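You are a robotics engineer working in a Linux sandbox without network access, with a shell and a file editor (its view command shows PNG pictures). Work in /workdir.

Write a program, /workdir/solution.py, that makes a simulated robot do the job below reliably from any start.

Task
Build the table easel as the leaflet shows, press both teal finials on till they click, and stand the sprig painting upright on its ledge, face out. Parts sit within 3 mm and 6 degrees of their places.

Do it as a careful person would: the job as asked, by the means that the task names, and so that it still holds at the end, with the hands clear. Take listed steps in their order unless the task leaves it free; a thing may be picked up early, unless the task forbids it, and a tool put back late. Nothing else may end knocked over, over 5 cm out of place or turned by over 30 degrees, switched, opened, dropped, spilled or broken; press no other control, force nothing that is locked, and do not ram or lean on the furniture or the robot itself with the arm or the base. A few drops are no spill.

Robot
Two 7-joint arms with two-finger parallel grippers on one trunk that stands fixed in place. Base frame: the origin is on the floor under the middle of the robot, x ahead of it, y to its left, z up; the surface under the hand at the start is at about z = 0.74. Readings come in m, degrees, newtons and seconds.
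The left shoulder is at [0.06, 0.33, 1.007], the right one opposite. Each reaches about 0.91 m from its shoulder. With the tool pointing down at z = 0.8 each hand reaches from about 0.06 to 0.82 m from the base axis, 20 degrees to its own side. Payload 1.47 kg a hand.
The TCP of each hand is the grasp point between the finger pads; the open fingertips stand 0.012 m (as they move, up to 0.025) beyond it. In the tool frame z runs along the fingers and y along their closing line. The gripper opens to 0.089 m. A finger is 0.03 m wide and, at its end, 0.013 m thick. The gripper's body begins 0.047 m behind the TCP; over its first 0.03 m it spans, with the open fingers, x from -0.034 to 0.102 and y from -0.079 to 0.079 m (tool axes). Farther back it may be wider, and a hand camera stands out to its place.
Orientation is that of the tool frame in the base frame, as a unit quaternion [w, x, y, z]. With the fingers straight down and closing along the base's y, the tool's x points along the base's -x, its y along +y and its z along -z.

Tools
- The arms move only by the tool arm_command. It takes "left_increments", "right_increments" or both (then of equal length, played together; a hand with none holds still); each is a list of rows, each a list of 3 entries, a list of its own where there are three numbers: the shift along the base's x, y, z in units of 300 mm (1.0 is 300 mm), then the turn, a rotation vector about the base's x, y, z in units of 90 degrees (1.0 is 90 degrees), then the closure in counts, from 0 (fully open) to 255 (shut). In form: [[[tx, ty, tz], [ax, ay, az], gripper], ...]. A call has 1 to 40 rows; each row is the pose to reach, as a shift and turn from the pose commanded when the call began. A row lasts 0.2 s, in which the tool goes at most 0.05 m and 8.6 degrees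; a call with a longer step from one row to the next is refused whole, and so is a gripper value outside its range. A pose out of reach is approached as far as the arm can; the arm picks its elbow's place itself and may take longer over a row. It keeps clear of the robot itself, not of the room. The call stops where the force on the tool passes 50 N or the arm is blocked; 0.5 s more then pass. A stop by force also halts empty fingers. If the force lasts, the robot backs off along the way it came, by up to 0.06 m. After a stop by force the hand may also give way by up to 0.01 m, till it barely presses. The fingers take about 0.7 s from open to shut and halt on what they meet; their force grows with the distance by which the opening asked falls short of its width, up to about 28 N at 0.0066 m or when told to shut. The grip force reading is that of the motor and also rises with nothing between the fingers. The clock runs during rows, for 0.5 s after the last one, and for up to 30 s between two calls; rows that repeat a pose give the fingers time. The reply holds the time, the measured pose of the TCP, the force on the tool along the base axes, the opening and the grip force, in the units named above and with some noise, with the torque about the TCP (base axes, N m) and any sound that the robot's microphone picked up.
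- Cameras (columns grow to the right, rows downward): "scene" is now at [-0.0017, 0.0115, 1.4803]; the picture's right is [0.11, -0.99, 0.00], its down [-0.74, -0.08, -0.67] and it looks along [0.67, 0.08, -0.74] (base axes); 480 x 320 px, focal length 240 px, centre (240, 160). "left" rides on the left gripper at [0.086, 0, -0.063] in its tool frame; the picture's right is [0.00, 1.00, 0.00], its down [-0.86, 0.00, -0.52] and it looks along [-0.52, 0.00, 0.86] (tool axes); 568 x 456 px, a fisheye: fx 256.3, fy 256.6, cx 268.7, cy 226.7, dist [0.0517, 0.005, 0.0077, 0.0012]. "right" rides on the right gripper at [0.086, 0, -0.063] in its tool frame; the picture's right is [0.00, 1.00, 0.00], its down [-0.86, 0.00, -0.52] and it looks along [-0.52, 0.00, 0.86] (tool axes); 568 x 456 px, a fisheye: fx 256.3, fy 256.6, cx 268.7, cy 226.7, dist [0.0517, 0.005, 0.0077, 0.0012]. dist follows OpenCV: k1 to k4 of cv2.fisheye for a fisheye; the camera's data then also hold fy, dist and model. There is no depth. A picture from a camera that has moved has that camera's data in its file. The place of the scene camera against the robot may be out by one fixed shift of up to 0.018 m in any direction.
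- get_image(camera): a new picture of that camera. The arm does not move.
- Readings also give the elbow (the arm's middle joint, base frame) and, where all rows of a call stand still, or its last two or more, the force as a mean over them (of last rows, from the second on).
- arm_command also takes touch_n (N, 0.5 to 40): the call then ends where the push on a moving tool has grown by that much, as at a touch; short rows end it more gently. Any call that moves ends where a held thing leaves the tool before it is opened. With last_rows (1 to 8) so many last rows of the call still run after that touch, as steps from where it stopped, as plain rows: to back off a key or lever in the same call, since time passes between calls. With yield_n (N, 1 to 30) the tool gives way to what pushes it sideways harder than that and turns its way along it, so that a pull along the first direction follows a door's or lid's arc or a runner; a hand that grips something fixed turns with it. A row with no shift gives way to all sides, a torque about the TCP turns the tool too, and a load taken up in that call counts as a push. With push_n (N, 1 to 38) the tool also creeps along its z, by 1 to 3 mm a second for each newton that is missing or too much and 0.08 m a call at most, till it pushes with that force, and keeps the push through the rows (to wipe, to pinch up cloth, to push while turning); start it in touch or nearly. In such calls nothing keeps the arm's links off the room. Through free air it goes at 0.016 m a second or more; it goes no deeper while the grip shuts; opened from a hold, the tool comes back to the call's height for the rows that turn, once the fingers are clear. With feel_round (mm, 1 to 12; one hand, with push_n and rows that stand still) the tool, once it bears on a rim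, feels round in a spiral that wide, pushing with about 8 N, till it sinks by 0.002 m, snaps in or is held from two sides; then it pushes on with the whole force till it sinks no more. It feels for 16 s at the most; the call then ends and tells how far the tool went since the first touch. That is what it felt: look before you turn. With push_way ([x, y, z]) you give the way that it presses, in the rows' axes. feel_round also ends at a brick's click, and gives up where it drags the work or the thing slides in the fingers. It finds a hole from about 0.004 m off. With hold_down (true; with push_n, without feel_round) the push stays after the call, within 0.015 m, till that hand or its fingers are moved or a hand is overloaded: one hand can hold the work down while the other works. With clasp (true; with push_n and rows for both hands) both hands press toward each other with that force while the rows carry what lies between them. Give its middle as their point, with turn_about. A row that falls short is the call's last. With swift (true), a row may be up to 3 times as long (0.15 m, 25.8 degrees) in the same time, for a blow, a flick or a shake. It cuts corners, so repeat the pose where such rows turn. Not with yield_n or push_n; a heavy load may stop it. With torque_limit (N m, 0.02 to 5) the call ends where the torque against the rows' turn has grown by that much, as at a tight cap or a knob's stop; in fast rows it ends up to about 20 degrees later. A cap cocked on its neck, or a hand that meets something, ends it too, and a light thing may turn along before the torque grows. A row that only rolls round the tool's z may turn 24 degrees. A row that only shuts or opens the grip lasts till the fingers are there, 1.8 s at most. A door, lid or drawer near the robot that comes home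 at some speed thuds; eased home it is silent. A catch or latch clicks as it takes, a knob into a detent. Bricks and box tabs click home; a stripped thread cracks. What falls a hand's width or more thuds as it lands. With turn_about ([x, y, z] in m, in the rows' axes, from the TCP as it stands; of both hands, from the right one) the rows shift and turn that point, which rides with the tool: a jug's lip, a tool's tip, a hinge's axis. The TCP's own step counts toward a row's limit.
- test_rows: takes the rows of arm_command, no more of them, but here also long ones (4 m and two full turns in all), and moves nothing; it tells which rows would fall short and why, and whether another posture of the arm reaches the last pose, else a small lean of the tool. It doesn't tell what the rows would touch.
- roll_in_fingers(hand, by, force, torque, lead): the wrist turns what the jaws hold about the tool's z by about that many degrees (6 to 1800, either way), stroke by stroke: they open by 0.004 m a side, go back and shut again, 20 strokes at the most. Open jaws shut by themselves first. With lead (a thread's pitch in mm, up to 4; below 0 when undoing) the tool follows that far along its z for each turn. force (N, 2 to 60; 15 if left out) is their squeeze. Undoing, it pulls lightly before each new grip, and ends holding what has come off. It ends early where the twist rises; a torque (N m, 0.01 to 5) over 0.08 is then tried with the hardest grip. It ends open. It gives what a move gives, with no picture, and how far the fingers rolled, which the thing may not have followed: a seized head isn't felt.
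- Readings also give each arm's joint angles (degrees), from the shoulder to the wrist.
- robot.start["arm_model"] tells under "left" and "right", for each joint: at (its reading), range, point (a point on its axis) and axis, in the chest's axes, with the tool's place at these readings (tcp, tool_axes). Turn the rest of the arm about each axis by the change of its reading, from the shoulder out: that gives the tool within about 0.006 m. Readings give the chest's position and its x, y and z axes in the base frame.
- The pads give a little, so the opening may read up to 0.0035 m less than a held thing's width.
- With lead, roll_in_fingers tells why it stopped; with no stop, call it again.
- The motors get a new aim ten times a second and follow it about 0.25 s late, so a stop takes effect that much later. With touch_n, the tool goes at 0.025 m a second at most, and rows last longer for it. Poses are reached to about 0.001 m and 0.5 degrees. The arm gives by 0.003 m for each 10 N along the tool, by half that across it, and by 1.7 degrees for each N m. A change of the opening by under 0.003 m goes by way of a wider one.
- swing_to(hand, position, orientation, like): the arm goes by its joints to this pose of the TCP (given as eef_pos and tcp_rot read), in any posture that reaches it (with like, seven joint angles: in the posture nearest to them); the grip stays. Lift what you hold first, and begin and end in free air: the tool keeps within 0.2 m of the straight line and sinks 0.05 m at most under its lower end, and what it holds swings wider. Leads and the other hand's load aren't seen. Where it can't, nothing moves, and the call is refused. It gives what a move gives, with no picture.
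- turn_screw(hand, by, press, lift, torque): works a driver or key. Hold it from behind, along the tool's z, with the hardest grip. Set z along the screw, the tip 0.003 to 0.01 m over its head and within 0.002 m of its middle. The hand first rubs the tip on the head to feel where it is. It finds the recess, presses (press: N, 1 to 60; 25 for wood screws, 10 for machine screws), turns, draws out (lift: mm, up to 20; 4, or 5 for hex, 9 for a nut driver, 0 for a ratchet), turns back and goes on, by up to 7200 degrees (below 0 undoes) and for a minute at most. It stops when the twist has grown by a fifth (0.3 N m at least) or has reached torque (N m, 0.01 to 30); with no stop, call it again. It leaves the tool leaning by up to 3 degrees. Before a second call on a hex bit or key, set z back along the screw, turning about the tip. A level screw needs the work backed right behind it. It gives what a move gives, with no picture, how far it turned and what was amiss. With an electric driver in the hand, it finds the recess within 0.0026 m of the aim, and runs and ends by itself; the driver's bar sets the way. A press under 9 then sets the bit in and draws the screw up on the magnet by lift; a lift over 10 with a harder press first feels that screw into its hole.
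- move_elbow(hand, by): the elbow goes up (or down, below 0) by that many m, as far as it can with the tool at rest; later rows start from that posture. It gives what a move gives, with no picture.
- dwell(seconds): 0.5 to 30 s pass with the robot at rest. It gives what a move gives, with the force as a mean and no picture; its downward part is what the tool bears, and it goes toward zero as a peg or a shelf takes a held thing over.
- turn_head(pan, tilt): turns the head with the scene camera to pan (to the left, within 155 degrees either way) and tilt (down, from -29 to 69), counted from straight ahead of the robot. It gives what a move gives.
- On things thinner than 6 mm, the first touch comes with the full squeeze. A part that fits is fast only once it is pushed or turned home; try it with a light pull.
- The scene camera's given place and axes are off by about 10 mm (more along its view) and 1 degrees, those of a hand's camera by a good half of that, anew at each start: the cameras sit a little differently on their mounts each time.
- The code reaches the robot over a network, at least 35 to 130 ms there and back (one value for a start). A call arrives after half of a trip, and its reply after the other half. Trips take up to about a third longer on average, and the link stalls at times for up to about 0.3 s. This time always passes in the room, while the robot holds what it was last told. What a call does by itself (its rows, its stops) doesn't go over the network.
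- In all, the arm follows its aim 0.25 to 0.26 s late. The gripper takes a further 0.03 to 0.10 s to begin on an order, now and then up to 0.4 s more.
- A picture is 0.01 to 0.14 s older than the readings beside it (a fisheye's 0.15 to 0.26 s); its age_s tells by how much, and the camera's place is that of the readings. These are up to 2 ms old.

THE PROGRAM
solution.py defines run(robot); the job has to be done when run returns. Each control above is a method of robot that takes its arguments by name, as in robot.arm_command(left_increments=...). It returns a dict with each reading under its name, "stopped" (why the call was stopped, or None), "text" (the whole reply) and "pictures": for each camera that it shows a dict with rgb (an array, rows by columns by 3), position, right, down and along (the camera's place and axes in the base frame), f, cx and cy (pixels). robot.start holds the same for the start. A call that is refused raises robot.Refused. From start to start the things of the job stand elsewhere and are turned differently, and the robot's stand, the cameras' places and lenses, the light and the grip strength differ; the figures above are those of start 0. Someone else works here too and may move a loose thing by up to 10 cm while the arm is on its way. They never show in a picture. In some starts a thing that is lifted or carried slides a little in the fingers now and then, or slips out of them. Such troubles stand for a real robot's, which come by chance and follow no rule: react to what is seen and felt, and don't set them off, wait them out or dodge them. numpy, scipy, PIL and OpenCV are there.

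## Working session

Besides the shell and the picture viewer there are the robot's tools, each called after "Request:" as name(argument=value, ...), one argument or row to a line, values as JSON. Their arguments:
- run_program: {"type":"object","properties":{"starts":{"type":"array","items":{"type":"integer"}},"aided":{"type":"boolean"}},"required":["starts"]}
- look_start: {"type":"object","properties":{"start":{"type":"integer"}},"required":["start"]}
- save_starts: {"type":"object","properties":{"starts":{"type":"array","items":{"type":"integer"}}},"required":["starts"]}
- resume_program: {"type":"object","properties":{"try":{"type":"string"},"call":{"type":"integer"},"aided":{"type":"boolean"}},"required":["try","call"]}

Start 0 reads:
clock: 0.0
left_eef_pos: [0.4628, 0.3881, 1.049]
left_tcp_rot: [0.001, 0.0, 1.0, 0.0]
left_ft_force: [-0.6, 0.3, 0.4]
left_wrist_torque: [-0.03, 0.0, 0.02]
left_width: 0.0888
left_grasp_force: 0.1
left_joint angles: [-77.8, -29.5, 55.8, 117.0, 24.4, 81.4, 150.3]
left_elbow: [0.0765, 0.2065, 1.2802]
right_eef_pos: [0.4042, -0.5349, 1.0561]
right_tcp_rot: [0.0, 0.0, 1.0, 0.0]
right_ft_force: [-0.7, -0.3, 0.1]
right_wrist_torque: [0.01, 0.04, 0.02]
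right_width: 0.0889
right_grasp_force: 0.0
right_joint angles: [-49.4, -16.0, 16.2, 118.1, 4.5, 77.4, 145.2]
right_elbow: [0.0498, -0.2951, 1.304]
chest position: [-0.0001, 0.0, 1.0072]
chest axes: [[1.0, 0.0, 0.0], [0.0, 1.0, 0.0], [0.0, 0.0, 1.0]]
head pan, tilt: [6.5, 48.0]
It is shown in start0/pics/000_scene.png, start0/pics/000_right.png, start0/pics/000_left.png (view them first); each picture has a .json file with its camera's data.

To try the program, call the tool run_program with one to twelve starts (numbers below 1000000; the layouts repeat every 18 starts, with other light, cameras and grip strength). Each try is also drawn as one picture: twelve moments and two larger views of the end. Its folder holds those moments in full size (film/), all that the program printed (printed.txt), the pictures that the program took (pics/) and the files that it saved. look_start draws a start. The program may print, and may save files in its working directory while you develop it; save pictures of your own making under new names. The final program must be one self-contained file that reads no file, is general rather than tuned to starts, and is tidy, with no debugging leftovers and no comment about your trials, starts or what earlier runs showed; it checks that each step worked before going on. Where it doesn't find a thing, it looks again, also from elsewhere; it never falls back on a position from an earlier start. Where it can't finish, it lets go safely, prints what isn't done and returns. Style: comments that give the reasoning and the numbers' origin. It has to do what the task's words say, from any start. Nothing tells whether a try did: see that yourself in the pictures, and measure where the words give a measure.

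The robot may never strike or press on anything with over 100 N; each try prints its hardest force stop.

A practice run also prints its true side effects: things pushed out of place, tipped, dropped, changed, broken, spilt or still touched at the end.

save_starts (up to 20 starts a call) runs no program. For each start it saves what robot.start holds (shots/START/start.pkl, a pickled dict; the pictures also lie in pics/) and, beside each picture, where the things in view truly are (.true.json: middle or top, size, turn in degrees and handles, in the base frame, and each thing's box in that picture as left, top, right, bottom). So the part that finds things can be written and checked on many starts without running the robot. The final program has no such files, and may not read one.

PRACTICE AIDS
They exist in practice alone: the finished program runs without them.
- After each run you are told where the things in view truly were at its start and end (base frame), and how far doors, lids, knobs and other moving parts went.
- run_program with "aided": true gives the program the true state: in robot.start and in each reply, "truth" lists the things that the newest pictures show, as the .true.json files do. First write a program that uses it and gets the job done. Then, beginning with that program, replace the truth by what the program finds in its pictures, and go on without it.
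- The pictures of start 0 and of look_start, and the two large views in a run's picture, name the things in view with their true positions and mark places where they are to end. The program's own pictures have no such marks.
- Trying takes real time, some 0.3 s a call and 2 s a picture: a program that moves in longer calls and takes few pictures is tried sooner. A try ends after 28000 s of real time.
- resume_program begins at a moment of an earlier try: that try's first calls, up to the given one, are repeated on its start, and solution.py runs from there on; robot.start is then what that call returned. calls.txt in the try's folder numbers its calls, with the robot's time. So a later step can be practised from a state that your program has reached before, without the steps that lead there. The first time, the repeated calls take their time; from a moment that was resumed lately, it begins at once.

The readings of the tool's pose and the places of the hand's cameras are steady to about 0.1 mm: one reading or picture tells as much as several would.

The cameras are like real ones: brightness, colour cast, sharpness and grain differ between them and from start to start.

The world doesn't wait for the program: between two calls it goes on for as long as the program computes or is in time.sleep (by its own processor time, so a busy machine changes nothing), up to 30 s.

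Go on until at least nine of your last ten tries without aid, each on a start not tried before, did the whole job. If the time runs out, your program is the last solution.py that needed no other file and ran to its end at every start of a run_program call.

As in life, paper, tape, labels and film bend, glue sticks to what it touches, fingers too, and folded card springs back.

```bash
cd /workdir; ls -laR . | head -50; cat start0/pics/*.json; nproc; free -g
```

```text
.:
total 16
drwxr-xr-x  4 agent agent 4096 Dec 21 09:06 .
drwxr-xr-x 22 root  root  4096 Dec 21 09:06 ..
drwxr-xr-x  2 agent agent 4096 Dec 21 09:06 pics
drwxr-xr-x  3 agent agent 4096 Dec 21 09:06 start0

./pics:
total 8
drwxr-xr-x 2 agent agent 4096 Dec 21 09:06 .
drwxr-xr-x 4 agent agent 4096 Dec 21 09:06 ..

./start0:
total 12
drwxr-xr-x 3 agent agent 4096 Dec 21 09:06 .
drwxr-xr-x 4 agent agent 4096 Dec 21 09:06 ..
drwxr-xr-x 2 agent agent 4096 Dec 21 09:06 pics

./start0/pics:
total 880
drwxr-xr-x 2 agent agent   4096 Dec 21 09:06 .
drwxr-xr-x 3 agent agent   4096 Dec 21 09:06 ..
-rw-r--r-- 1 agent agent    271 Jan  1  1970 000_left.json
-rw-r--r-- 1 agent agent 350404 Jan  1  1970 000_left.png
-rw-r--r-- 1 agent agent    269 Jan  1  1970 000_right.json
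-rw-r--r-- 1 agent agent 312585 Jan  1  1970 000_right.png
-rw-r--r-- 1 agent agent    196 Jan  1  1970 000_scene.json
-rw-r--r-- 1 agent agent 210380 Jan  1  1970 000_scene.png
{"position": [0.3768, 0.3868, 1.1119], "right": [0.0018, 1.0, -0.0003], "down": [0.8567, -0.0014, 0.5159], "along": [0.5159, -0.0012, -0.8567], "f": 256.3, "cx": 268.7, "cy": 226.7, "fy": 256.6, "dist": [0.0517, 0.005, 0.0077, 0.0012], "model": "fisheye", "age_s": 0.237}{"position": [0.3176, -0.5341, 1.1192], "right": [0.001, 1.0, -0.0001], "down": [0.8572, -0.0008, 0.515], "along": [0.515, -0.0006, -0.8572], "f": 256.3, "cx": 268.7, "cy": 226.7, "fy": 256.6, "dist": [0.0517, 0.005, 0.0077, 0.0012], "model": "fisheye", "age_s": 0.167}{"position": [-0.0017, 0.0115, 1.4803], "right": [0.1132, -0.9936, 0.0], "down": [-0.7382, -0.0841, -0.6693], "along": [0.665, 0.0758, -0.743], "f": 239.9, "cx": 240.0, "cy": 160.0, "age_s": 0.02}2
               total        used        free      shared  buff/cache   available
Mem:               3           0           3           0           0           3
Swap:              0           0           0
```

View /workdir/start0/pics/000_scene.png

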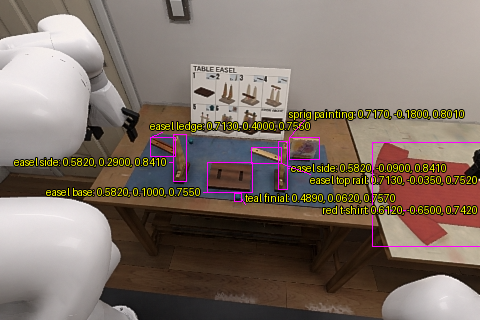

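View /workdir/start0/pics/000_right.png

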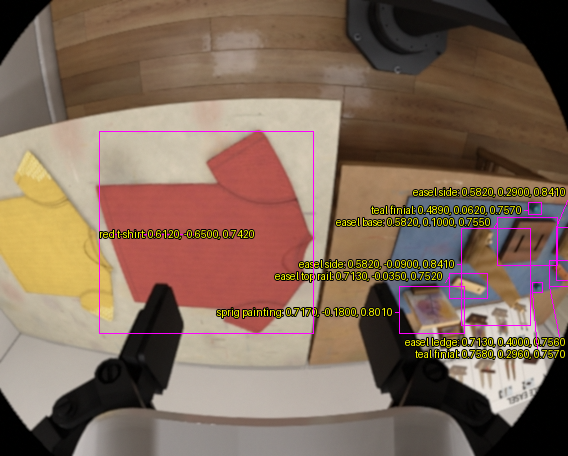

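View /workdir/start0/pics/000_left.png

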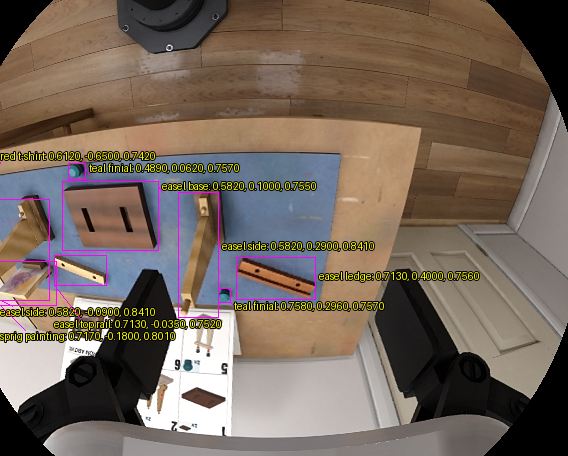

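Request:
save_starts(
  starts=[0,1,2,3,4,5,6,7,8,9,10,11,12,13,14,15,16,17],
)

```text
shots/0: start.pkl, pics/000_scene.true.json, pics/000_right.true.json, pics/000_left.true.json
shots/1: start.pkl, pics/000_scene.true.json, pics/000_right.true.json, pics/000_left.true.json
shots/2: start.pkl, pics/000_scene.true.json, pics/000_right.true.json, pics/000_left.true.json
shots/3: start.pkl, pics/000_scene.true.json, pics/000_right.true.json, pics/000_left.true.json
shots/4: start.pkl, pics/000_scene.true.json, pics/000_right.true.json, pics/000_left.true.json
shots/5: start.pkl, pics/000_scene.true.json, pics/000_right.true.json, pics/000_left.true.json
shots/6: start.pkl, pics/000_scene.true.json, pics/000_right.true.json, pics/000_left.true.json
shots/7: start.pkl, pics/000_scene.true.json, pics/000_right.true.json, pics/000_left.true.json
shots/8: start.pkl, pics/000_scene.true.json, pics/000_right.true.json, pics/000_left.true.json
shots/9: start.pkl, pics/000_scene.true.json, pics/000_right.true.json, pics/000_left.true.json
shots/10: start.pkl, pics/000_scene.true.json, pics/000_right.true.json, pics/000_left.true.json
shots/11: start.pkl, pics/000_scene.true.json, pics/000_right.true.json, pics/000_left.true.json
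shots/12: start.pkl, pics/000_scene.true.json, pics/000_right.true.json, pics/000_left.true.json
shots/13: start.pkl, pics/000_scene.true.json, pics/000_right.true.json, pics/000_left.true.json
shots/14: start.pkl, pics/000_scene.true.json, pics/000_right.true.json, pics/000_left.true.json
shots/15: start.pkl, pics/000_scene.true.json, pics/000_right.true.json, pics/000_left.true.json
shots/16: start.pkl, pics/000_scene.true.json, pics/000_right.true.json, pics/000_left.true.json
shots/17: start.pkl, pics/000_scene.true.json, pics/000_right.true.json, pics/000_left.true.json
```

```bash
cd /workdir; ls -R shots | head -40; python3 -c "import cv2,scipy,numpy,sys;print(cv2.__version__,scipy.__version__,numpy.__version__,sys.version)"; pip list 2>/dev/null
```

```text
shots:
0
1
10
11
12
13
14
15
16
17
2
3
4
5
6
7
8
9

shots/0:
pics
start.pkl

shots/0/pics:
000_left.json
000_left.png
000_left.true.json
000_right.json
000_right.png
000_right.true.json
000_scene.json
000_scene.png
000_scene.true.json

shots/1:
pics
start.pkl

shots/1/pics:
4.12.0 1.16.1 2.3.5 3.13.15 (main, Aug  5 2026, 12:25:43) [GCC 15.3.0]
```

```bash
cd /workdir; cat shots/0/pics/000_scene.true.json; echo; cat shots/0/pics/000_left.true.json; echo; python3 -c "
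import pickle
d=pickle.load(open('shots/0/start.pkl','rb'))
for k,v in d.items():
    if k=='pictures':
        for c,p in v.items(): print(c,{a:(b if a!='rgb' else b.shape) for a,b in p.items()})
    else: print(k,v)
"
```

```text
{"time_s": 0.0, "things": [{"name": "easel side", "centre": [0.582, 0.29, 0.841], "size": [0.012, 0.091, 0.182], "yaw": -90.0, "tilt": 0, "foot_top_z": [0.75, 0.932], "box": [173, 134, 186, 181]}, {"name": "easel side", "centre": [0.582, -0.09, 0.841], "size": [0.012, 0.091, 0.182], "yaw": -90.0, "tilt": 0, "foot_top_z": [0.75, 0.932], "box": [278, 141, 287, 189]}, {"name": "easel ledge", "centre": [0.713, 0.4, 0.756], "size": [0.15, 0.027, 0.021], "yaw": 65.0, "tilt": 0, "foot_top_z": [0.746, 0.767], "box": [150, 137, 175, 156]}, {"name": "easel top rail", "centre": [0.713, -0.035, 0.752], "size": [0.132, 0.024, 0.012], "yaw": 69.0, "tilt": 0, "foot_top_z": [0.746, 0.758], "box": [251, 147, 281, 163]}, {"name": "sprig painting", "centre": [0.717, -0.18, 0.801], "size": [0.102, 0.102, 0.012], "yaw": -90.0, "tilt": 90, "foot_top_z": [0.75, 0.852], "box": [289, 137, 319, 159]}, {"name": "teal finial", "centre": [0.758, 0.296, 0.757], "size": [0.023, 0.023, 0.023], "yaw": -90.0, "tilt": 0, "foot_top_z": [0.746, 0.769]}, {"name": "teal finial", "centre": [0.489, 0.062, 0.757], "size": [0.023, 0.023, 0.023], "yaw": -92.0, "tilt": 0, "foot_top_z": [0.746, 0.769], "box": [234, 193, 241, 201]}, {"name": "red t-shirt", "centre": [0.612, -0.65, 0.742], "corners": [[0.454, -0.85, 0.742], [0.755, -0.86, 0.743], [0.846, -0.557, 0.743], [0.386, -0.541, 0.743]], "top_z": 0.748, "box": [372, 142, 480, 246]}, {"name": "easel base", "centre": [0.582, 0.1, 0.755], "size": [0.16, 0.12, 0.018], "yaw": -90.0, "tilt": 0, "foot_top_z": [0.746, 0.764], "box": [207, 162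, 252, 192]}]}
{"time_s": 0.0, "things": [{"name": "easel side", "centre": [0.582, 0.29, 0.841], "size": [0.012, 0.091, 0.182], "yaw": -90.0, "tilt": 0, "foot_top_z": [0.75, 0.932], "box": [178, 192, 218, 317]}, {"name": "easel side", "centre": [0.582, -0.09, 0.841], "size": [0.012, 0.091, 0.182], "yaw": -90.0, "tilt": 0, "foot_top_z": [0.75, 0.932], "box": [-24, 199, 49, 300]}, {"name": "easel ledge", "centre": [0.713, 0.4, 0.756], "size": [0.15, 0.027, 0.021], "yaw": 65.0, "tilt": 0, "foot_top_z": [0.746, 0.767], "box": [236, 257, 315, 299]}, {"name": "easel top rail", "centre": [0.713, -0.035, 0.752], "size": [0.132, 0.024, 0.012], "yaw": 69.0, "tilt": 0, "foot_top_z": [0.746, 0.758], "box": [54, 255, 106, 285]}, {"name": "sprig painting", "centre": [0.717, -0.18, 0.801], "size": [0.102, 0.102, 0.012], "yaw": -90.0, "tilt": 90, "foot_top_z": [0.75, 0.852], "box": [-5, 261, 56, 305]}, {"name": "teal finial", "centre": [0.758, 0.296, 0.757], "size": [0.023, 0.023, 0.023], "yaw": -90.0, "tilt": 0, "foot_top_z": [0.746, 0.769], "box": [218, 288, 230, 302]}, {"name": "teal finial", "centre": [0.489, 0.062, 0.757], "size": [0.023, 0.023, 0.023], "yaw": -92.0, "tilt": 0, "foot_top_z": [0.746, 0.769], "box": [68, 163, 85, 179]}, {"name": "red t-shirt", "centre": [0.612, -0.65, 0.742], "corners": [[0.454, -0.85, 0.742], [0.755, -0.86, 0.743], [0.846, -0.557, 0.743], [0.386, -0.541, 0.743]], "top_z": 0.748, "box": [-49, 204, -13, 290]}, {"name": "easel base", "centre": [0.582, 0.1, 0.755], "size": [0.16, 0.12, 0.018], "yaw": -90.0, "tilt": 0, "foot_top_z": [0.746, 0.764], "box": [62, 181, 158, 250]}]}
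stopped None
text clock: 0.0
left_eef_pos: [0.4628, 0.3881, 1.049]
left_tcp_rot: [0.001, 0.0, 1.0, 0.0]
left_ft_force: [-0.6, 0.3, 0.4]
left_wrist_torque: [-0.03, 0.0, 0.02]
left_width: 0.0888
left_grasp_force: 0.1
left_joint angles: [-77.8, -29.5, 55.8, 117.0, 24.4, 81.4, 150.3]
left_elbow: [0.0765, 0.2065, 1.2802]
right_eef_pos: [0.4042, -0.5349, 1.0561]
right_tcp_rot: [0.0, 0.0, 1.0, 0.0]
right_ft_force: [-0.7, -0.3, 0.1]
right_wrist_torque: [0.01, 0.04, 0.02]
right_width: 0.0889
right_grasp_force: 0.0
right_joint angles: [-49.4, -16.0, 16.2, 118.1, 4.5, 77.4, 145.2]
right_elbow: [0.0498, -0.2951, 1.304]
chest position: [-0.0001, 0.0, 1.0072]
chest axes: [[1.0, 0.0, 0.0], [0.0, 1.0, 0.0], [0.0, 0.0, 1.0]]
head pan, tilt: [6.5, 48.0]
clock 0.0
left_eef_pos [0.4628, 0.3881, 1.049]
left_tcp_rot [0.001, 0.0, 1.0, 0.0]
left_ft_force [-0.6, 0.3, 0.4]
left_wrist_torque [-0.03, 0.0, 0.02]
left_width 0.0888
left_grasp_force 0.1
left_joint angles [-77.8, -29.5, 55.8, 117.0, 24.4, 81.4, 150.3]
left_elbow [0.0765, 0.2065, 1.2802]
right_eef_pos [0.4042, -0.5349, 1.0561]
right_tcp_rot [0.0, 0.0, 1.0, 0.0]
right_ft_force [-0.7, -0.3, 0.1]
right_wrist_torque [0.01, 0.04, 0.02]
right_width 0.0889
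right_grasp_force 0.0
right_joint angles [-49.4, -16.0, 16.2, 118.1, 4.5, 77.4, 145.2]
right_elbow [0.0498, -0.2951, 1.304]
chest position [-0.0001, 0.0, 1.0072]
chest axes [[1.0, 0.0, 0.0], [0.0, 1.0, 0.0], [0.0, 0.0, 1.0]]
head pan, tilt [6.5, 48.0]
scene {'position': array([-0.0017,  0.0115,  1.4803]), 'right': array([ 0.1132, -0.9936,  0.    ]), 'down': array([-0.7382, -0.0841, -0.6693]), 'along': array([ 0.665 ,  0.0758, -0.743 ]), 'f': 239.9, 'cx': 240.0, 'cy': 160.0, 'age_s': 0.02, 'rgb': (320, 480, 3)}
right {'position': array([ 0.3176, -0.5341,  1.1192]), 'right': array([ 1.e-03,  1.e+00, -1.e-04]), 'down': array([ 8.572e-01, -8.000e-04,  5.150e-01]), 'along': array([ 5.150e-01, -6.000e-04, -8.572e-01]), 'f': 256.3, 'cx': 268.7, 'cy': 226.7, 'fy': 256.6, 'dist': array([0.0517, 0.005 , 0.0077, 0.0012]), 'model': 'fisheye', 'age_s': 0.167, 'rgb': (456, 568, 3)}
left {'position': array([0.3768, 0.3868, 1.1119]), 'right': array([ 1.8e-03,  1.0e+00, -3.0e-04]), 'down': array([ 0.8567, -0.0014,  0.5159]), 'along': array([ 0.5159, -0.0012, -0.8567]), 'f': 256.3, 'cx': 268.7, 'cy': 226.7, 'fy': 256.6, 'dist': array([0.0517, 0.005 , 0.0077, 0.0012]), 'model': 'fisheye', 'age_s': 0.237, 'rgb': (456, 568, 3)}
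arm_model {'left': {'at': [-77.85, -29.51, 55.76, 116.99, 24.36, 81.45, 150.26], 'range': [[-175.0, 175.0], [-116.0, 118.0], [-175.0, 175.0], [-3.0, 181.0], [-175.0, 175.0], [-95.0, 178.0], [-175.0, 175.0]], 'point': [[0.06, 0.33, 0.0], [0.06, 0.33, 0.0], [0.0296, 0.1889, 0.255], [0.0774, 0.2049, 0.2695], [0.3966, 0.3502, 0.2887], [0.3966, 0.3502, 0.2887], [0.4627, 0.3878, 0.1918]], 'axis': [[0.0, 0.0, -1.0], [-0.9776, 0.2106, 0.0], [0.1037, 0.4816, -0.8702], [-0.3986, 0.8218, 0.4072], [-0.8591, -0.49, 0.148], [-0.4955, 0.8686, -0.0007], [-0.001, 0.0002, 1.0]], 'slides': [False, False, False, False, False, False, False], 'tcp': [0.4628, 0.3878, 0.042], 'tool_axes': [[-1.0, 0.0007, -0.001], [0.0007, 1.0, -0.0002], [0.001, -0.0002, -1.0]]}, 'right': {'at': [-49.38, -16.0, 16.16, 118.08, 4.51, 77.36, 145.19], 'range': [[-175.0, 175.0], [-116.0, 118.0], [-175.0, 175.0], [-3.0, 181.0], [-175.0, 175.0], [-95.0, 178.0], [-175.0, 175.0]], 'point': [[0.06, -0.33, 0.0], [0.06, -0.33, 0.0], [0.0074, -0.2687, 0.2816], [0.0501, -0.296, 0.2955], [0.3418, -0.4914, 0.296], [0.3418, -0.4914, 0.296], [0.4042, -0.5348, 0.199]], 'axis': [[0.0, 0.0, 1.0], [0.7591, 0.651, 0.0], [-0.1795, 0.2093, 0.9612], [0.555, 0.8283, -0.0767], [0.8012, -0.557, -0.2188], [0.5709, 0.8211, 0.0], [0.0, 0.0, -1.0]], 'slides': [False, False, False, False, False, False, False], 'tcp': [0.4042, -0.5348, 0.0492], 'tool_axes': [[-1.0, -0.0001, 0.0], [-0.0001, 1.0, 0.0], [0.0, 0.0, -1.0]]}}
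```

```bash
cd /workdir; python3 -c "
from PIL import Image
ims=[Image.open(f'shots/{i}/pics/000_scene.png') for i in range(18)]
for k in range(2):
    M=Image.new('RGB',(480*3,320*3))
    for i in range(9): M.paste(ims[k*9+i],((i%3)*480,(i//3)*320))
    M.save(f'pics/m{k}.png')
"
```

```text
(no output)
```

View /workdir/pics/m0.png

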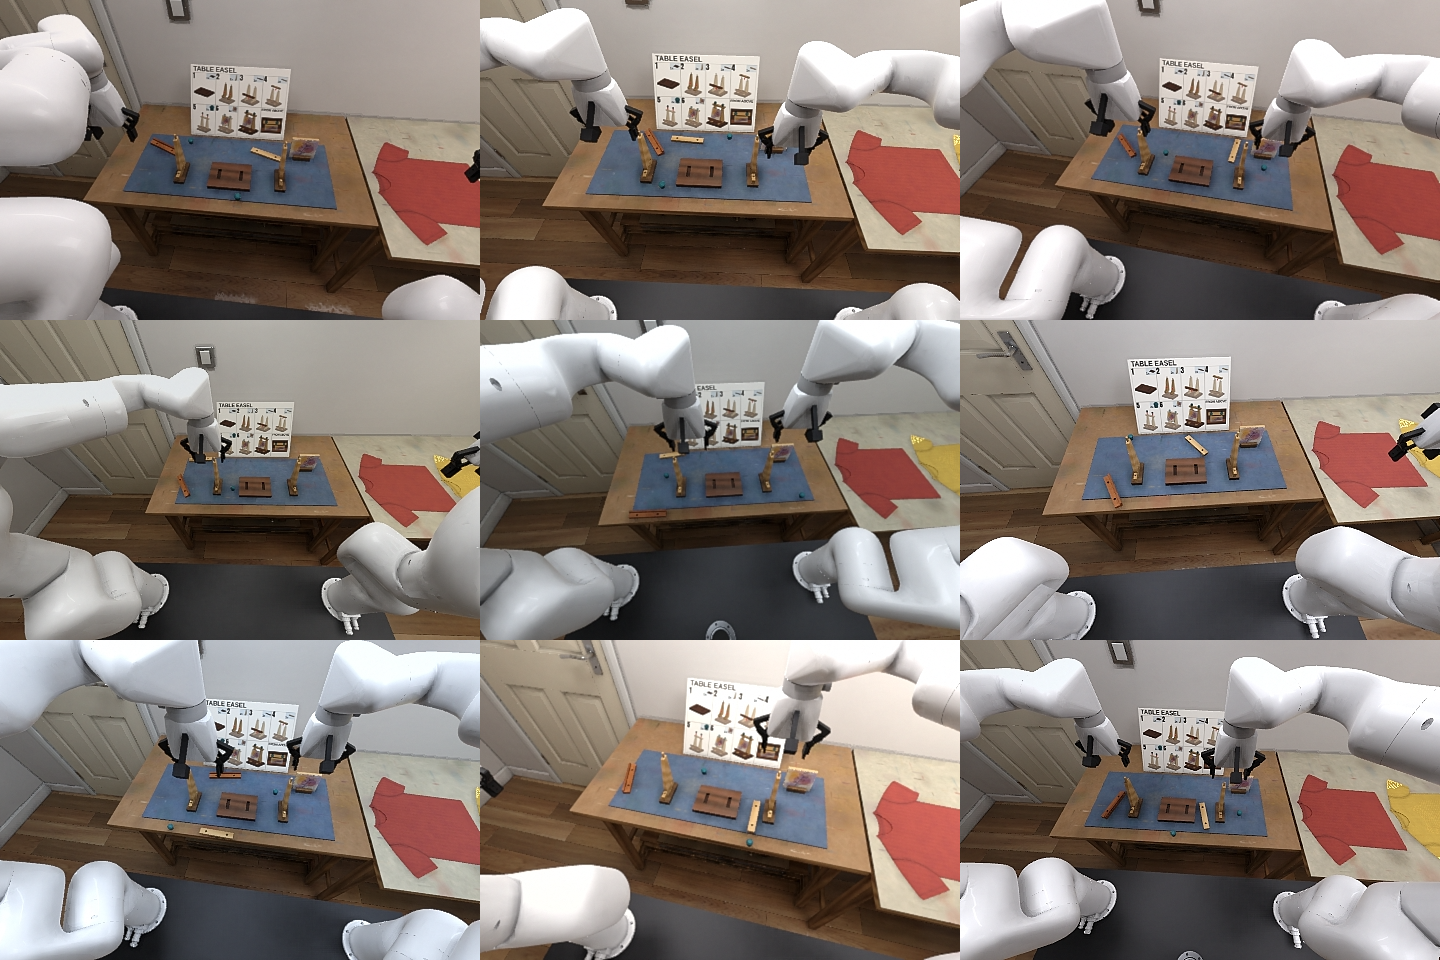

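View /workdir/pics/m1.png

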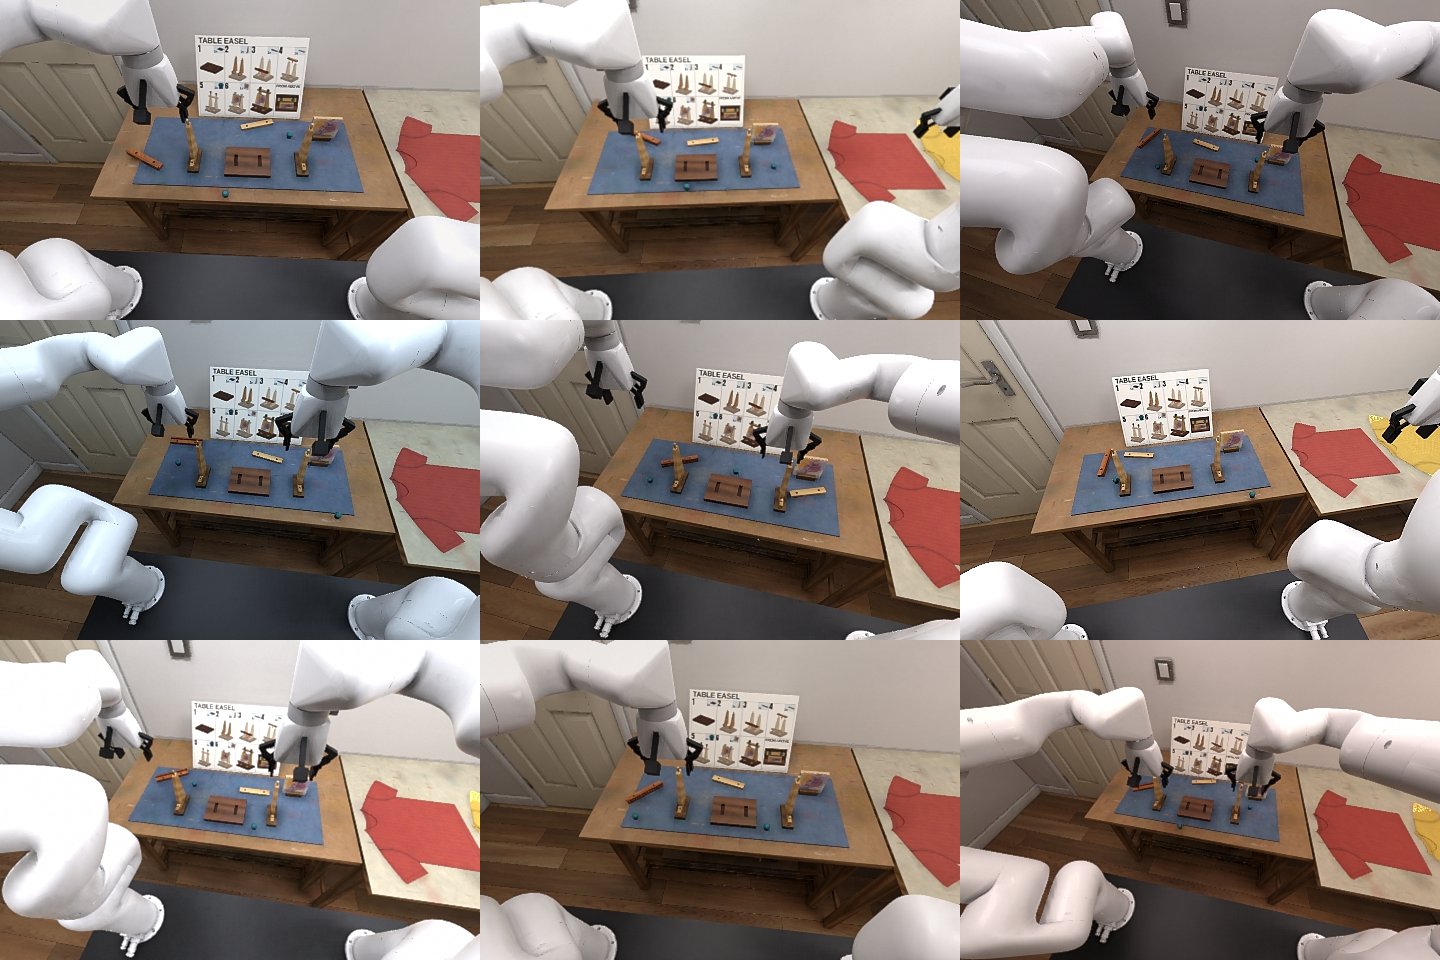

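```bash
cd /workdir; python3 -c "
import json,pickle
for i in range(18):
    T={}
    for c in ['scene','left','right']:
        for t in json.load(open(f'shots/{i}/pics/000_{c}.true.json'))['things']:
            T[(t['name'],tuple(t['centre']))]=t
    d=pickle.load(open(f'shots/{i}/start.pkl','rb'))
    print('==',i,d['left_eef_pos'],d['right_eef_pos'],d['head pan, tilt'],d['chest position'])
    for k in sorted(T):
        t=T[k]
        print('  ',t['name'],t['centre'],t.get('size'),t.get('yaw'),t.get('tilt') or '')
"
```

```text
== 0 [0.4628, 0.3881, 1.049] [0.4042, -0.5349, 1.0561] [6.5, 48.0] [-0.0001, 0.0, 1.0072]
   easel base [0.582, 0.1, 0.755] [0.16, 0.12, 0.018] -90.0 
   easel ledge [0.713, 0.4, 0.756] [0.15, 0.027, 0.021] 65.0 
   easel side [0.582, -0.09, 0.841] [0.012, 0.091, 0.182] -90.0 
   easel side [0.582, 0.29, 0.841] [0.012, 0.091, 0.182] -90.0 
   easel top rail [0.713, -0.035, 0.752] [0.132, 0.024, 0.012] 69.0 
   red t-shirt [0.612, -0.65, 0.742] None None 
   sprig painting [0.717, -0.18, 0.801] [0.102, 0.102, 0.012] -90.0 90
   teal finial [0.489, 0.062, 0.757] [0.023, 0.023, 0.023] -92.0 
   teal finial [0.758, 0.296, 0.757] [0.023, 0.023, 0.023] -90.0 
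== 1 [0.4441, 0.2967, 1.0297] [0.4367, -0.1529, 0.9869] [2.0, 50.4] [-0.0, 0.0, 1.007]
   blue project board [0.592, 0.1, 0.754] [0.78, 0.32, 0.028] -90.0 
   easel base [0.532, 0.1, 0.755] [0.16, 0.12, 0.018] -90.0 
   easel ledge [0.68, 0.302, 0.756] [0.15, 0.027, 0.021] 34.0 
   easel side [0.531, 0.29, 0.841] [0.012, 0.091, 0.182] -90.0 
   easel side [0.532, -0.09, 0.841] [0.012, 0.091, 0.182] -90.0 
   easel top rail [0.7, 0.168, 0.752] [0.132, 0.024, 0.012] -94.0 
   sprig painting [0.667, -0.18, 0.801] [0.102, 0.102, 0.012] -90.0 90
   teal finial [0.471, 0.228, 0.757] [0.023, 0.023, 0.023] 158.0 
   teal finial [0.724, -0.005, 0.757] [0.023, 0.023, 0.023] -130.0 
== 2 [0.367, 0.2822, 1.0752] [0.4489, -0.1122, 0.9918] [10.1, 52.0] [-0.0001, -0.0, 1.007]
   blue project board [0.542, 0.15, 0.754] [0.78, 0.32, 0.028] -90.0 
   easel base [0.482, 0.15, 0.755] [0.16, 0.12, 0.018] -90.0 
   easel ledge [0.568, 0.464, 0.756] [0.15, 0.027, 0.021] 46.0 
   easel side [0.482, -0.04, 0.841] [0.012, 0.091, 0.182] -90.0 
   easel side [0.482, 0.34, 0.841] [0.012, 0.091, 0.182] -90.0 
   easel top rail [0.62, -0.012, 0.752] [0.132, 0.024, 0.012] 171.0 
   sprig painting [0.617, -0.13, 0.801] [0.102, 0.102, 0.012] -90.0 90
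   teal finial [0.545, -0.136, 0.757] [0.023, 0.023, 0.023] 40.0 
   teal finial [0.553, 0.277, 0.757] [0.023, 0.023, 0.023] 41.0 
== 3 [0.4435, 0.1325, 1.0376] [0.3307, -0.6252, 1.096] [2.4, 49.3] [0.0001, 0.0001, 1.0068]
   blue project board [0.592, -0.05, 0.754] [0.78, 0.32, 0.028] -90.0 
   easel base [0.532, -0.05, 0.755] [0.16, 0.12, 0.018] -90.0 
   easel ledge [0.537, 0.32, 0.756] [0.15, 0.027, 0.021] 30.0 
   easel side [0.531, 0.14, 0.841] [0.012, 0.091, 0.182] -90.0 
   easel side [0.532, -0.24, 0.841] [0.012, 0.091, 0.182] -90.0 
   easel top rail [0.731, 0.261, 0.752] [0.132, 0.024, 0.012] -86.0 
   sprig painting [0.667, -0.33, 0.801] [0.102, 0.102, 0.012] -90.0 90
   teal finial [0.519, 0.062, 0.757] [0.023, 0.023, 0.023] 120.0 
   teal finial [0.744, -0.318, 0.757] [0.023, 0.023, 0.023] 93.0 
== 4 [0.3866, 0.0616, 1.0564] [0.3893, -0.25, 1.0728] [-3.7, 56.4] [-0.0002, -0.0001, 1.0069]
   blue project board [0.492, -0.05, 0.754] [0.78, 0.32, 0.028] -90.0 
   easel base [0.432, -0.05, 0.755] [0.16, 0.12, 0.018] -90.0 
   easel ledge [0.312, 0.273, 0.75] [0.15, 0.027, 0.021] 89.0 
   easel side [0.431, 0.14, 0.841] [0.012, 0.091, 0.182] -90.0 
   easel side [0.432, -0.24, 0.841] [0.012, 0.091, 0.182] -90.0 
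   easel top rail [0.628, 0.192, 0.752] [0.132, 0.024, 0.012] 97.0 
   sprig painting [0.567, -0.33, 0.801] [0.102, 0.102, 0.012] -90.0 90
   teal finial [0.352, -0.385, 0.757] [0.023, 0.023, 0.023] 23.0 
   teal finial [0.497, 0.212, 0.757] [0.023, 0.023, 0.023] -106.0 
== 5 [0.3556, 0.6003, 1.0838] [0.3507, -0.6057, 1.0242] [-4.5, 55.7] [-0.0001, -0.0001, 1.007]
   easel ledge [0.458, 0.278, 0.756] [0.15, 0.027, 0.021] 26.0 
   easel side [0.531, 0.19, 0.841] [0.012, 0.091, 0.182] -90.0 
   easel side [0.532, -0.19, 0.841] [0.012, 0.091, 0.182] -90.0 
   easel top rail [0.671, -0.051, 0.752] [0.132, 0.024, 0.012] 36.0 
   red t-shirt [0.562, -0.75, 0.742] None None 
   sprig painting [0.667, -0.28, 0.801] [0.102, 0.102, 0.012] -90.0 90
   teal finial [0.63, -0.213, 0.757] [0.023, 0.023, 0.023] 28.0 
   teal finial [0.735, 0.24, 0.757] [0.023, 0.023, 0.023] 11.0 
== 6 [0.3521, 0.1714, 1.0947] [0.446, -0.1237, 1.0526] [7.9, 53.5] [0.0001, -0.0001, 1.0069]
   blue project board [0.542, 0.1, 0.754] [0.78, 0.32, 0.028] -90.0 
   easel base [0.482, 0.1, 0.755] [0.16, 0.12, 0.018] -90.0 
   easel ledge [0.65, 0.185, 0.756] [0.15, 0.027, 0.021] 98.0 
   easel side [0.482, -0.09, 0.841] [0.012, 0.091, 0.182] -90.0 
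   easel side [0.482, 0.29, 0.841] [0.012, 0.091, 0.182] -90.0 
   easel top rail [0.348, 0.164, 0.746] [0.132, 0.024, 0.012] 87.0 
   sprig painting [0.617, -0.18, 0.801] [0.102, 0.102, 0.012] -90.0 90
   teal finial [0.349, 0.35, 0.751] [0.023, 0.023, 0.023] 33.0 
   teal finial [0.579, -0.055, 0.757] [0.023, 0.023, 0.023] -24.0 
== 7 [0.253, 0.681, 1.0138] [0.4989, -0.0286, 1.0639] [12.9, 51.9] [0.0001, -0.0001, 1.007]
   blue project board [0.592, 0.15, 0.754] [0.78, 0.32, 0.028] -90.0 
   easel base [0.532, 0.15, 0.755] [0.16, 0.12, 0.018] -90.0 
   easel ledge [0.569, 0.517, 0.756] [0.15, 0.027, 0.021] -164.0 
   easel side [0.532, -0.04, 0.841] [0.012, 0.091, 0.182] -90.0 
   easel side [0.532, 0.34, 0.841] [0.012, 0.091, 0.182] -90.0 
   easel top rail [0.5, 0.011, 0.752] [0.132, 0.024, 0.012] 178.0 
   sprig painting [0.667, -0.13, 0.801] [0.102, 0.102, 0.012] -90.0 90
   teal finial [0.393, 0.011, 0.751] [0.023, 0.023, 0.023] 122.0 
   teal finial [0.669, 0.239, 0.757] [0.023, 0.023, 0.023] -104.0 
== 8 [0.4441, 0.3015, 1.0242] [0.3818, -0.0868, 1.0582] [3.1, 56.2] [0.0002, -0.0002, 1.0072]
   blue project board [0.492, 0.1, 0.754] [0.78, 0.32, 0.028] -90.0 
   easel base [0.432, 0.1, 0.755] [0.16, 0.12, 0.018] -90.0 
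   easel ledge [0.445, 0.393, 0.756] [0.15, 0.027, 0.021] -17.0 
   easel side [0.432, -0.09, 0.841] [0.012, 0.091, 0.182] -90.0 
   easel side [0.432, 0.29, 0.841] [0.012, 0.091, 0.182] -90.0 
   easel top rail [0.411, -0.02, 0.752] [0.132, 0.024, 0.012] -168.0 
   sprig painting [0.567, -0.18, 0.801] [0.102, 0.102, 0.012] -90.0 90
   table easel leaflet [0.762, 0.1, 0.873] [0.42, 0.193, 0.265] -90.0 
   teal finial [0.318, 0.104, 0.751] [0.023, 0.023, 0.023] 18.0 
   teal finial [0.431, -0.176, 0.757] [0.023, 0.023, 0.023] 168.0 
== 9 [0.4122, 0.2104, 1.0411] [0.4536, -0.664, 1.0333] [2.6, 54.7] [0.0, 0.0001, 1.0069]
   blue project board [0.542, 0.0, 0.754] [0.78, 0.32, 0.028] -90.0 
   easel base [0.482, 0.0, 0.755] [0.16, 0.12, 0.018] -90.0 
   easel ledge [0.481, 0.373, 0.756] [0.15, 0.027, 0.021] -117.0 
   easel side [0.482, -0.19, 0.841] [0.012, 0.091, 0.182] -90.0 
   easel side [0.482, 0.19, 0.841] [0.012, 0.091, 0.182] -90.0 
   easel top rail [0.668, -0.033, 0.752] [0.132, 0.024, 0.012] 107.0 
   red t-shirt [0.512, -0.75, 0.742] None None 
   sprig painting [0.617, -0.28, 0.801] [0.102, 0.102, 0.012] -90.0 90
   teal finial [0.353, 0.07, 0.751] [0.023, 0.023, 0.023] -127.0 
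   teal finial [0.613, -0.158, 0.757] [0.023, 0.023, 0.023] 126.0 
== 10 [0.4309, 0.1689, 1.0673] [0.4475, -0.6713, 1.0095] [-3.1, 50.4] [-0.0001, 0.0, 1.007]
   blue project board [0.592, 0.05, 0.754] [0.78, 0.32, 0.028] -90.0 
   easel base [0.532, 0.05, 0.755] [0.16, 0.12, 0.018] -90.0 
   easel ledge [0.703, 0.274, 0.756] [0.15, 0.027, 0.021] -120.0 
   easel side [0.531, 0.24, 0.841] [0.012, 0.091, 0.182] -90.0 
   easel side [0.532, -0.14, 0.841] [0.012, 0.091, 0.182] -90.0 
   easel top rail [0.669, 0.023, 0.752] [0.132, 0.024, 0.012] 98.0 
   red t-shirt [0.562, -0.7, 0.742] None None 
   sprig painting [0.667, -0.23, 0.801] [0.102, 0.102, 0.012] -90.0 90
   teal finial [0.442, 0.084, 0.757] [0.023, 0.023, 0.023] -63.0 
   teal finial [0.527, -0.254, 0.757] [0.023, 0.023, 0.023] 178.0 
== 11 [0.456, 0.3681, 1.0239] [0.3816, -0.0874, 1.0707] [13.6, 53.6] [0.0, 0.0, 1.007]
   blue project board [0.492, 0.1, 0.754] [0.78, 0.32, 0.028] -90.0 
   easel base [0.432, 0.1, 0.755] [0.16, 0.12, 0.018] -90.0 
   easel ledge [0.57, 0.445, 0.756] [0.15, 0.027, 0.021] -23.0 
   easel side [0.432, -0.09, 0.841] [0.012, 0.091, 0.182] -90.0 
   easel side [0.432, 0.29, 0.841] [0.012, 0.091, 0.182] -90.0 
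   easel top rail [0.586, 0.154, 0.752] [0.132, 0.024, 0.012] -102.0 
   sprig painting [0.567, -0.18, 0.801] [0.102, 0.102, 0.012] -90.0 90
   teal finial [0.41, 0.338, 0.757] [0.023, 0.023, 0.023] -46.0 
   teal finial [0.548, -0.096, 0.757] [0.023, 0.023, 0.023] 132.0 
== 12 [0.4813, 0.2926, 0.9919] [0.3799, -0.0955, 1.0752] [6.5, 54.9] [0.0001, -0.0001, 1.007]
   blue project board [0.542, 0.05, 0.754] [0.78, 0.32, 0.028] -90.0 
   easel base [0.482, 0.05, 0.755] [0.16, 0.12, 0.018] -90.0 
   easel ledge [0.671, 0.363, 0.756] [0.15, 0.027, 0.021] 90.0 
   easel side [0.481, 0.24, 0.841] [0.012, 0.091, 0.182] -90.0 
   easel side [0.482, -0.14, 0.841] [0.012, 0.091, 0.182] -90.0 
   easel top rail [0.618, -0.012, 0.752] [0.132, 0.024, 0.012] 75.0 
   sprig painting [0.617, -0.23, 0.801] [0.102, 0.102, 0.012] -90.0 90
   table easel leaflet [0.812, 0.05, 0.873] [0.42, 0.193, 0.265] -90.0 
   teal finial [0.37, -0.277, 0.751] [0.023, 0.023, 0.023] -127.0 
   teal finial [0.54, 0.363, 0.757] [0.023, 0.023, 0.023] 145.0 
== 13 [0.495, 0.4116, 1.0823] [0.4603, -0.048, 0.995] [12.6, 51.9] [0.0, 0.0001, 1.0071]
   blue project board [0.542, 0.1, 0.754] [0.78, 0.32, 0.028] -90.0 
   easel base [0.482, 0.1, 0.755] [0.16, 0.12, 0.018] -90.0 
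   easel ledge [0.587, 0.325, 0.756] [0.15, 0.027, 0.021] -65.0 
   easel side [0.481, 0.29, 0.841] [0.012, 0.091, 0.182] -90.0 
   easel side [0.482, -0.09, 0.841] [0.012, 0.091, 0.182] -90.0 
   easel top rail [0.535, -0.186, 0.752] [0.132, 0.024, 0.012] 110.0 
   sprig painting [0.617, -0.18, 0.801] [0.102, 0.102, 0.012] -90.0 90
   table easel leaflet [0.812, 0.1, 0.873] [0.42, 0.193, 0.265] -90.0 
   teal finial [0.466, 0.405, 0.757] [0.023, 0.023, 0.023] 45.0 
   teal finial [0.578, 0.089, 0.757] [0.023, 0.023, 0.023] -10.0 
== 14 [0.4494, 0.6686, 1.0313] [0.3437, -0.6129, 1.093] [-9.8, 51.3] [-0.0, 0.0001, 1.0069]
   easel ledge [0.726, 0.285, 0.756] [0.15, 0.027, 0.021] -9.0 
   easel side [0.581, 0.19, 0.841] [0.012, 0.091, 0.182] -90.0 
   easel side [0.582, -0.19, 0.841] [0.012, 0.091, 0.182] -90.0 
   easel top rail [0.748, 0.137, 0.752] [0.132, 0.024, 0.012] 77.0 
   sprig painting [0.717, -0.28, 0.801] [0.102, 0.102, 0.012] -90.0 90
   teal finial [0.45, -0.3, 0.751] [0.023, 0.023, 0.023] -33.0 
   teal finial [0.612, 0.23, 0.757] [0.023, 0.023, 0.023] -22.0 
== 15 [0.479, 0.4362, 1.0181] [0.3878, -0.0542, 1.0962] [7.8, 52.4] [-0.0001, 0.0001, 1.0071]
   blue project board [0.542, 0.15, 0.754] [0.78, 0.32, 0.028] -90.0 
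   easel base [0.482, 0.15, 0.755] [0.16, 0.12, 0.018] -90.0 
   easel ledge [0.643, 0.441, 0.756] [0.15, 0.027, 0.021] 118.0 
   easel side [0.481, 0.34, 0.841] [0.012, 0.091, 0.182] -90.0 
   easel side [0.482, -0.04, 0.841] [0.012, 0.091, 0.182] -90.0 
   easel top rail [0.598, 0.042, 0.752] [0.132, 0.024, 0.012] 89.0 
   sprig painting [0.617, -0.13, 0.801] [0.102, 0.102, 0.012] -90.0 90
   teal finial [0.417, 0.026, 0.757] [0.023, 0.023, 0.023] 68.0 
   teal finial [0.602, 0.32, 0.757] [0.023, 0.023, 0.023] 96.0 
== 16 [0.4308, 0.1693, 1.0489] [0.4553, -0.6622, 1.0301] [6.4, 51.1] [-0.0002, -0.0001, 1.0072]
   blue project board [0.592, 0.0, 0.754] [0.78, 0.32, 0.028] -90.0 
   easel base [0.532, 0.0, 0.755] [0.16, 0.12, 0.018] -90.0 
   easel ledge [0.591, 0.35, 0.756] [0.15, 0.027, 0.021] -45.0 
   easel side [0.531, 0.19, 0.841] [0.012, 0.091, 0.182] -90.0 
   easel side [0.532, -0.19, 0.841] [0.012, 0.091, 0.182] -90.0 
   easel top rail [0.678, 0.032, 0.752] [0.132, 0.024, 0.012] 74.0 
   red t-shirt [0.562, -0.75, 0.742] None None 
   sprig painting [0.667, -0.28, 0.801] [0.102, 0.102, 0.012] -90.0 90
   teal finial [0.473, 0.347, 0.757] [0.023, 0.023, 0.023] 107.0 
   teal finial [0.476, -0.116, 0.757] [0.023, 0.023, 0.023] -62.0 
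== 17 [0.4125, 0.2753, 1.0287] [0.4598, -0.0534, 1.0121] [11.4, 50.1] [-0.0001, -0.0002, 1.007]
   blue project board [0.592, 0.15, 0.754] [0.78, 0.32, 0.028] -90.0 
   easel base [0.532, 0.15, 0.755] [0.16, 0.12, 0.018] -90.0 
   easel ledge [0.623, 0.445, 0.756] [0.15, 0.027, 0.021] 117.0 
   easel side [0.531, 0.34, 0.841] [0.012, 0.091, 0.182] -90.0 
   easel side [0.532, -0.04, 0.841] [0.012, 0.091, 0.182] -90.0 
   easel top rail [0.72, 0.148, 0.752] [0.132, 0.024, 0.012] 104.0 
   sprig painting [0.667, -0.13, 0.801] [0.102, 0.102, 0.012] -90.0 90
   teal finial [0.418, 0.201, 0.751] [0.023, 0.023, 0.023] 124.0 
   teal finial [0.589, -0.107, 0.757] [0.023, 0.023, 0.023] 2.0 
```

```bash
mkdir -p /workdir/dev; cd /workdir; cat > dev/lib0.py <<'EOF'
import numpy as np, cv2, time, pickle
from scipy.spatial.transform import Rotation as Rot

def quat_R(q): return Rot.from_quat([q[1],q[2],q[3],q[0]]).as_matrix()
def R_quat(R):
    q=Rot.from_matrix(R).as_quat(); return [float(q[3]),float(q[0]),float(q[1]),float(q[2])]
def rz(d): return Rot.from_euler('z',d,degrees=True).as_matrix()
def ry(d): return Rot.from_euler('y',d,degrees=True).as_matrix()
def rx(d): return Rot.from_euler('x',d,degrees=True).as_matrix()
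DOWN=np.diag([-1.,1.,-1.])
CAMP=np.array([0.086,0,-0.063])
CAMR=np.array([[0,1,0],[-0.857,0,-0.515],[-0.515,0,0.857]]).T  # columns right, down, along in tool

class Bot:
    def __init__(s,robot):
        s.r=robot; s.last=dict(robot.start); s.grip={'left':0,'right':0}
    def upd(s,o):
        s.last.update({k:v for k,v in o.items()}); return o
    def pos(s,h): return np.array(s.last[h+'_eef_pos'],float)
    def rot(s,h): return quat_R(s.last[h+'_tcp_rot'])
    def rows(s,h,p,R,step=0.04,ang=7.5,grip=None,hold=0):
        p0,R0=s.pos(h),s.rot(h)
        d=np.array(p)-p0; rv=Rot.from_matrix((R0 if R is None else R)@R0.T).as_rotvec(degrees=True)
        n=int(max(1,np.ceil(np.linalg.norm(d)/step),np.ceil(np.linalg.norm(rv)/ang)))
        g=s.grip[h] if grip is None else grip
        rows=[[(d*(i+1)/n/0.3).tolist(),(rv*(i+1)/n/90).tolist(),g] for i in range(n)]
        return rows+[rows[-1]]*hold
    def move(s,h,p,R=None,step=0.04,ang=7.5,grip=None,hold=1,**kw):
        rows=s.rows(h,p,R,step,ang,grip,hold)
        if grip is not None: s.grip[h]=grip
        o=s.upd(s.r.arm_command(**{h+'_increments':rows[:40]},**kw))
        if o['stopped']: print('stopped',o['stopped'])
        if len(rows)>40 and not o['stopped']: return s.move(h,p,R,step,ang,grip,hold,**kw)
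        return o
    def pic(s,c):
        o=s.r.get_image(camera=c); return o['pictures'][c]
    def look(s,h,cam,target,up=None):
        cam=np.array(cam,float); a=np.array(target)-cam; a/=np.linalg.norm(a)
        r=np.array([0,1.,0]) if up is None else np.array(up,float)
        r=r-a*(a@r); r/=np.linalg.norm(r); d=np.cross(a,r)
        R=np.array([r,d,a]).T@CAMR.T
        R=Rot.from_matrix(R).as_matrix()
        p=cam-R@CAMP
        o=s.move(h,p,R,hold=2)
        print('look',np.round(p,3),'got',s.pos(h), s.last[h+'_joint angles'])
        return o
EOF
cat dev/lib0.py > solution.py; cat >> solution.py <<'EOF'
def run(robot):
    b=Bot(robot)
    print([ (t['name'],t['centre']) for t in robot.start['truth']] if 'truth' in robot.start else None)
    # start 8: base (0.432,0.1); leaflet (0.762,0.1,0.873)
    o=b.move('right',[0.35,-0.4,1.1],DOWN)
    print(o.keys()); print(o['text'])
    b.move('left',[0.44,0.3,1.1],DOWN)
    for y in (0.23,0.14,0.06,-0.03):
        b.look('left',[0.57,y,1.0],[0.75,y,0.90])
        b.pic('left')
    b.move('left',[0.44,0.1,1.1],DOWN)
    b.pic('left'); b.pic('scene')
EOF
```

```text
(no output)
```

Request:
look_start(
  start=8,
)

```text
clock: 0.0
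left_eef_pos: [0.4441, 0.3015, 1.0242]
left_tcp_rot: [0.0, 0.0, 1.0, 0.0]
left_ft_force: [0.2, 0.7, -0.3]
left_wrist_torque: [-0.01, 0.01, 0.01]
left_width: 0.0887
left_grasp_force: 0.1
left_joint angles: [53.8, -25.3, -41.6, 125.3, -17.1, 74.9, -160.4]
left_elbow: [0.0365, 0.422, 1.2917]
right_eef_pos: [0.3818, -0.0868, 1.0582]
right_tcp_rot: [0.0, 0.0, 1.0, 0.0]
right_ft_force: [0.4, 0.6, -0.3]
right_wrist_torque: [-0.05, 0.01, 0.0]
right_width: 0.0887
right_grasp_force: 0.1
right_joint angles: [45.2, -14.9, -7.1, 117.3, -1.9, 77.5, -141.2]
right_elbow: [0.0481, -0.3508, 1.3037]
chest position: [0.0002, -0.0002, 1.0072]
chest axes: [[1.0, 0.0, 0.0], [0.0, 1.0, 0.0], [0.0, 0.0, 1.0]]
head pan, tilt: [3.1, 56.2]
pictures: runs/002_start8/pics/000_scene.png, runs/002_start8/pics/000_right.png, runs/002_start8/pics/000_left.png
```

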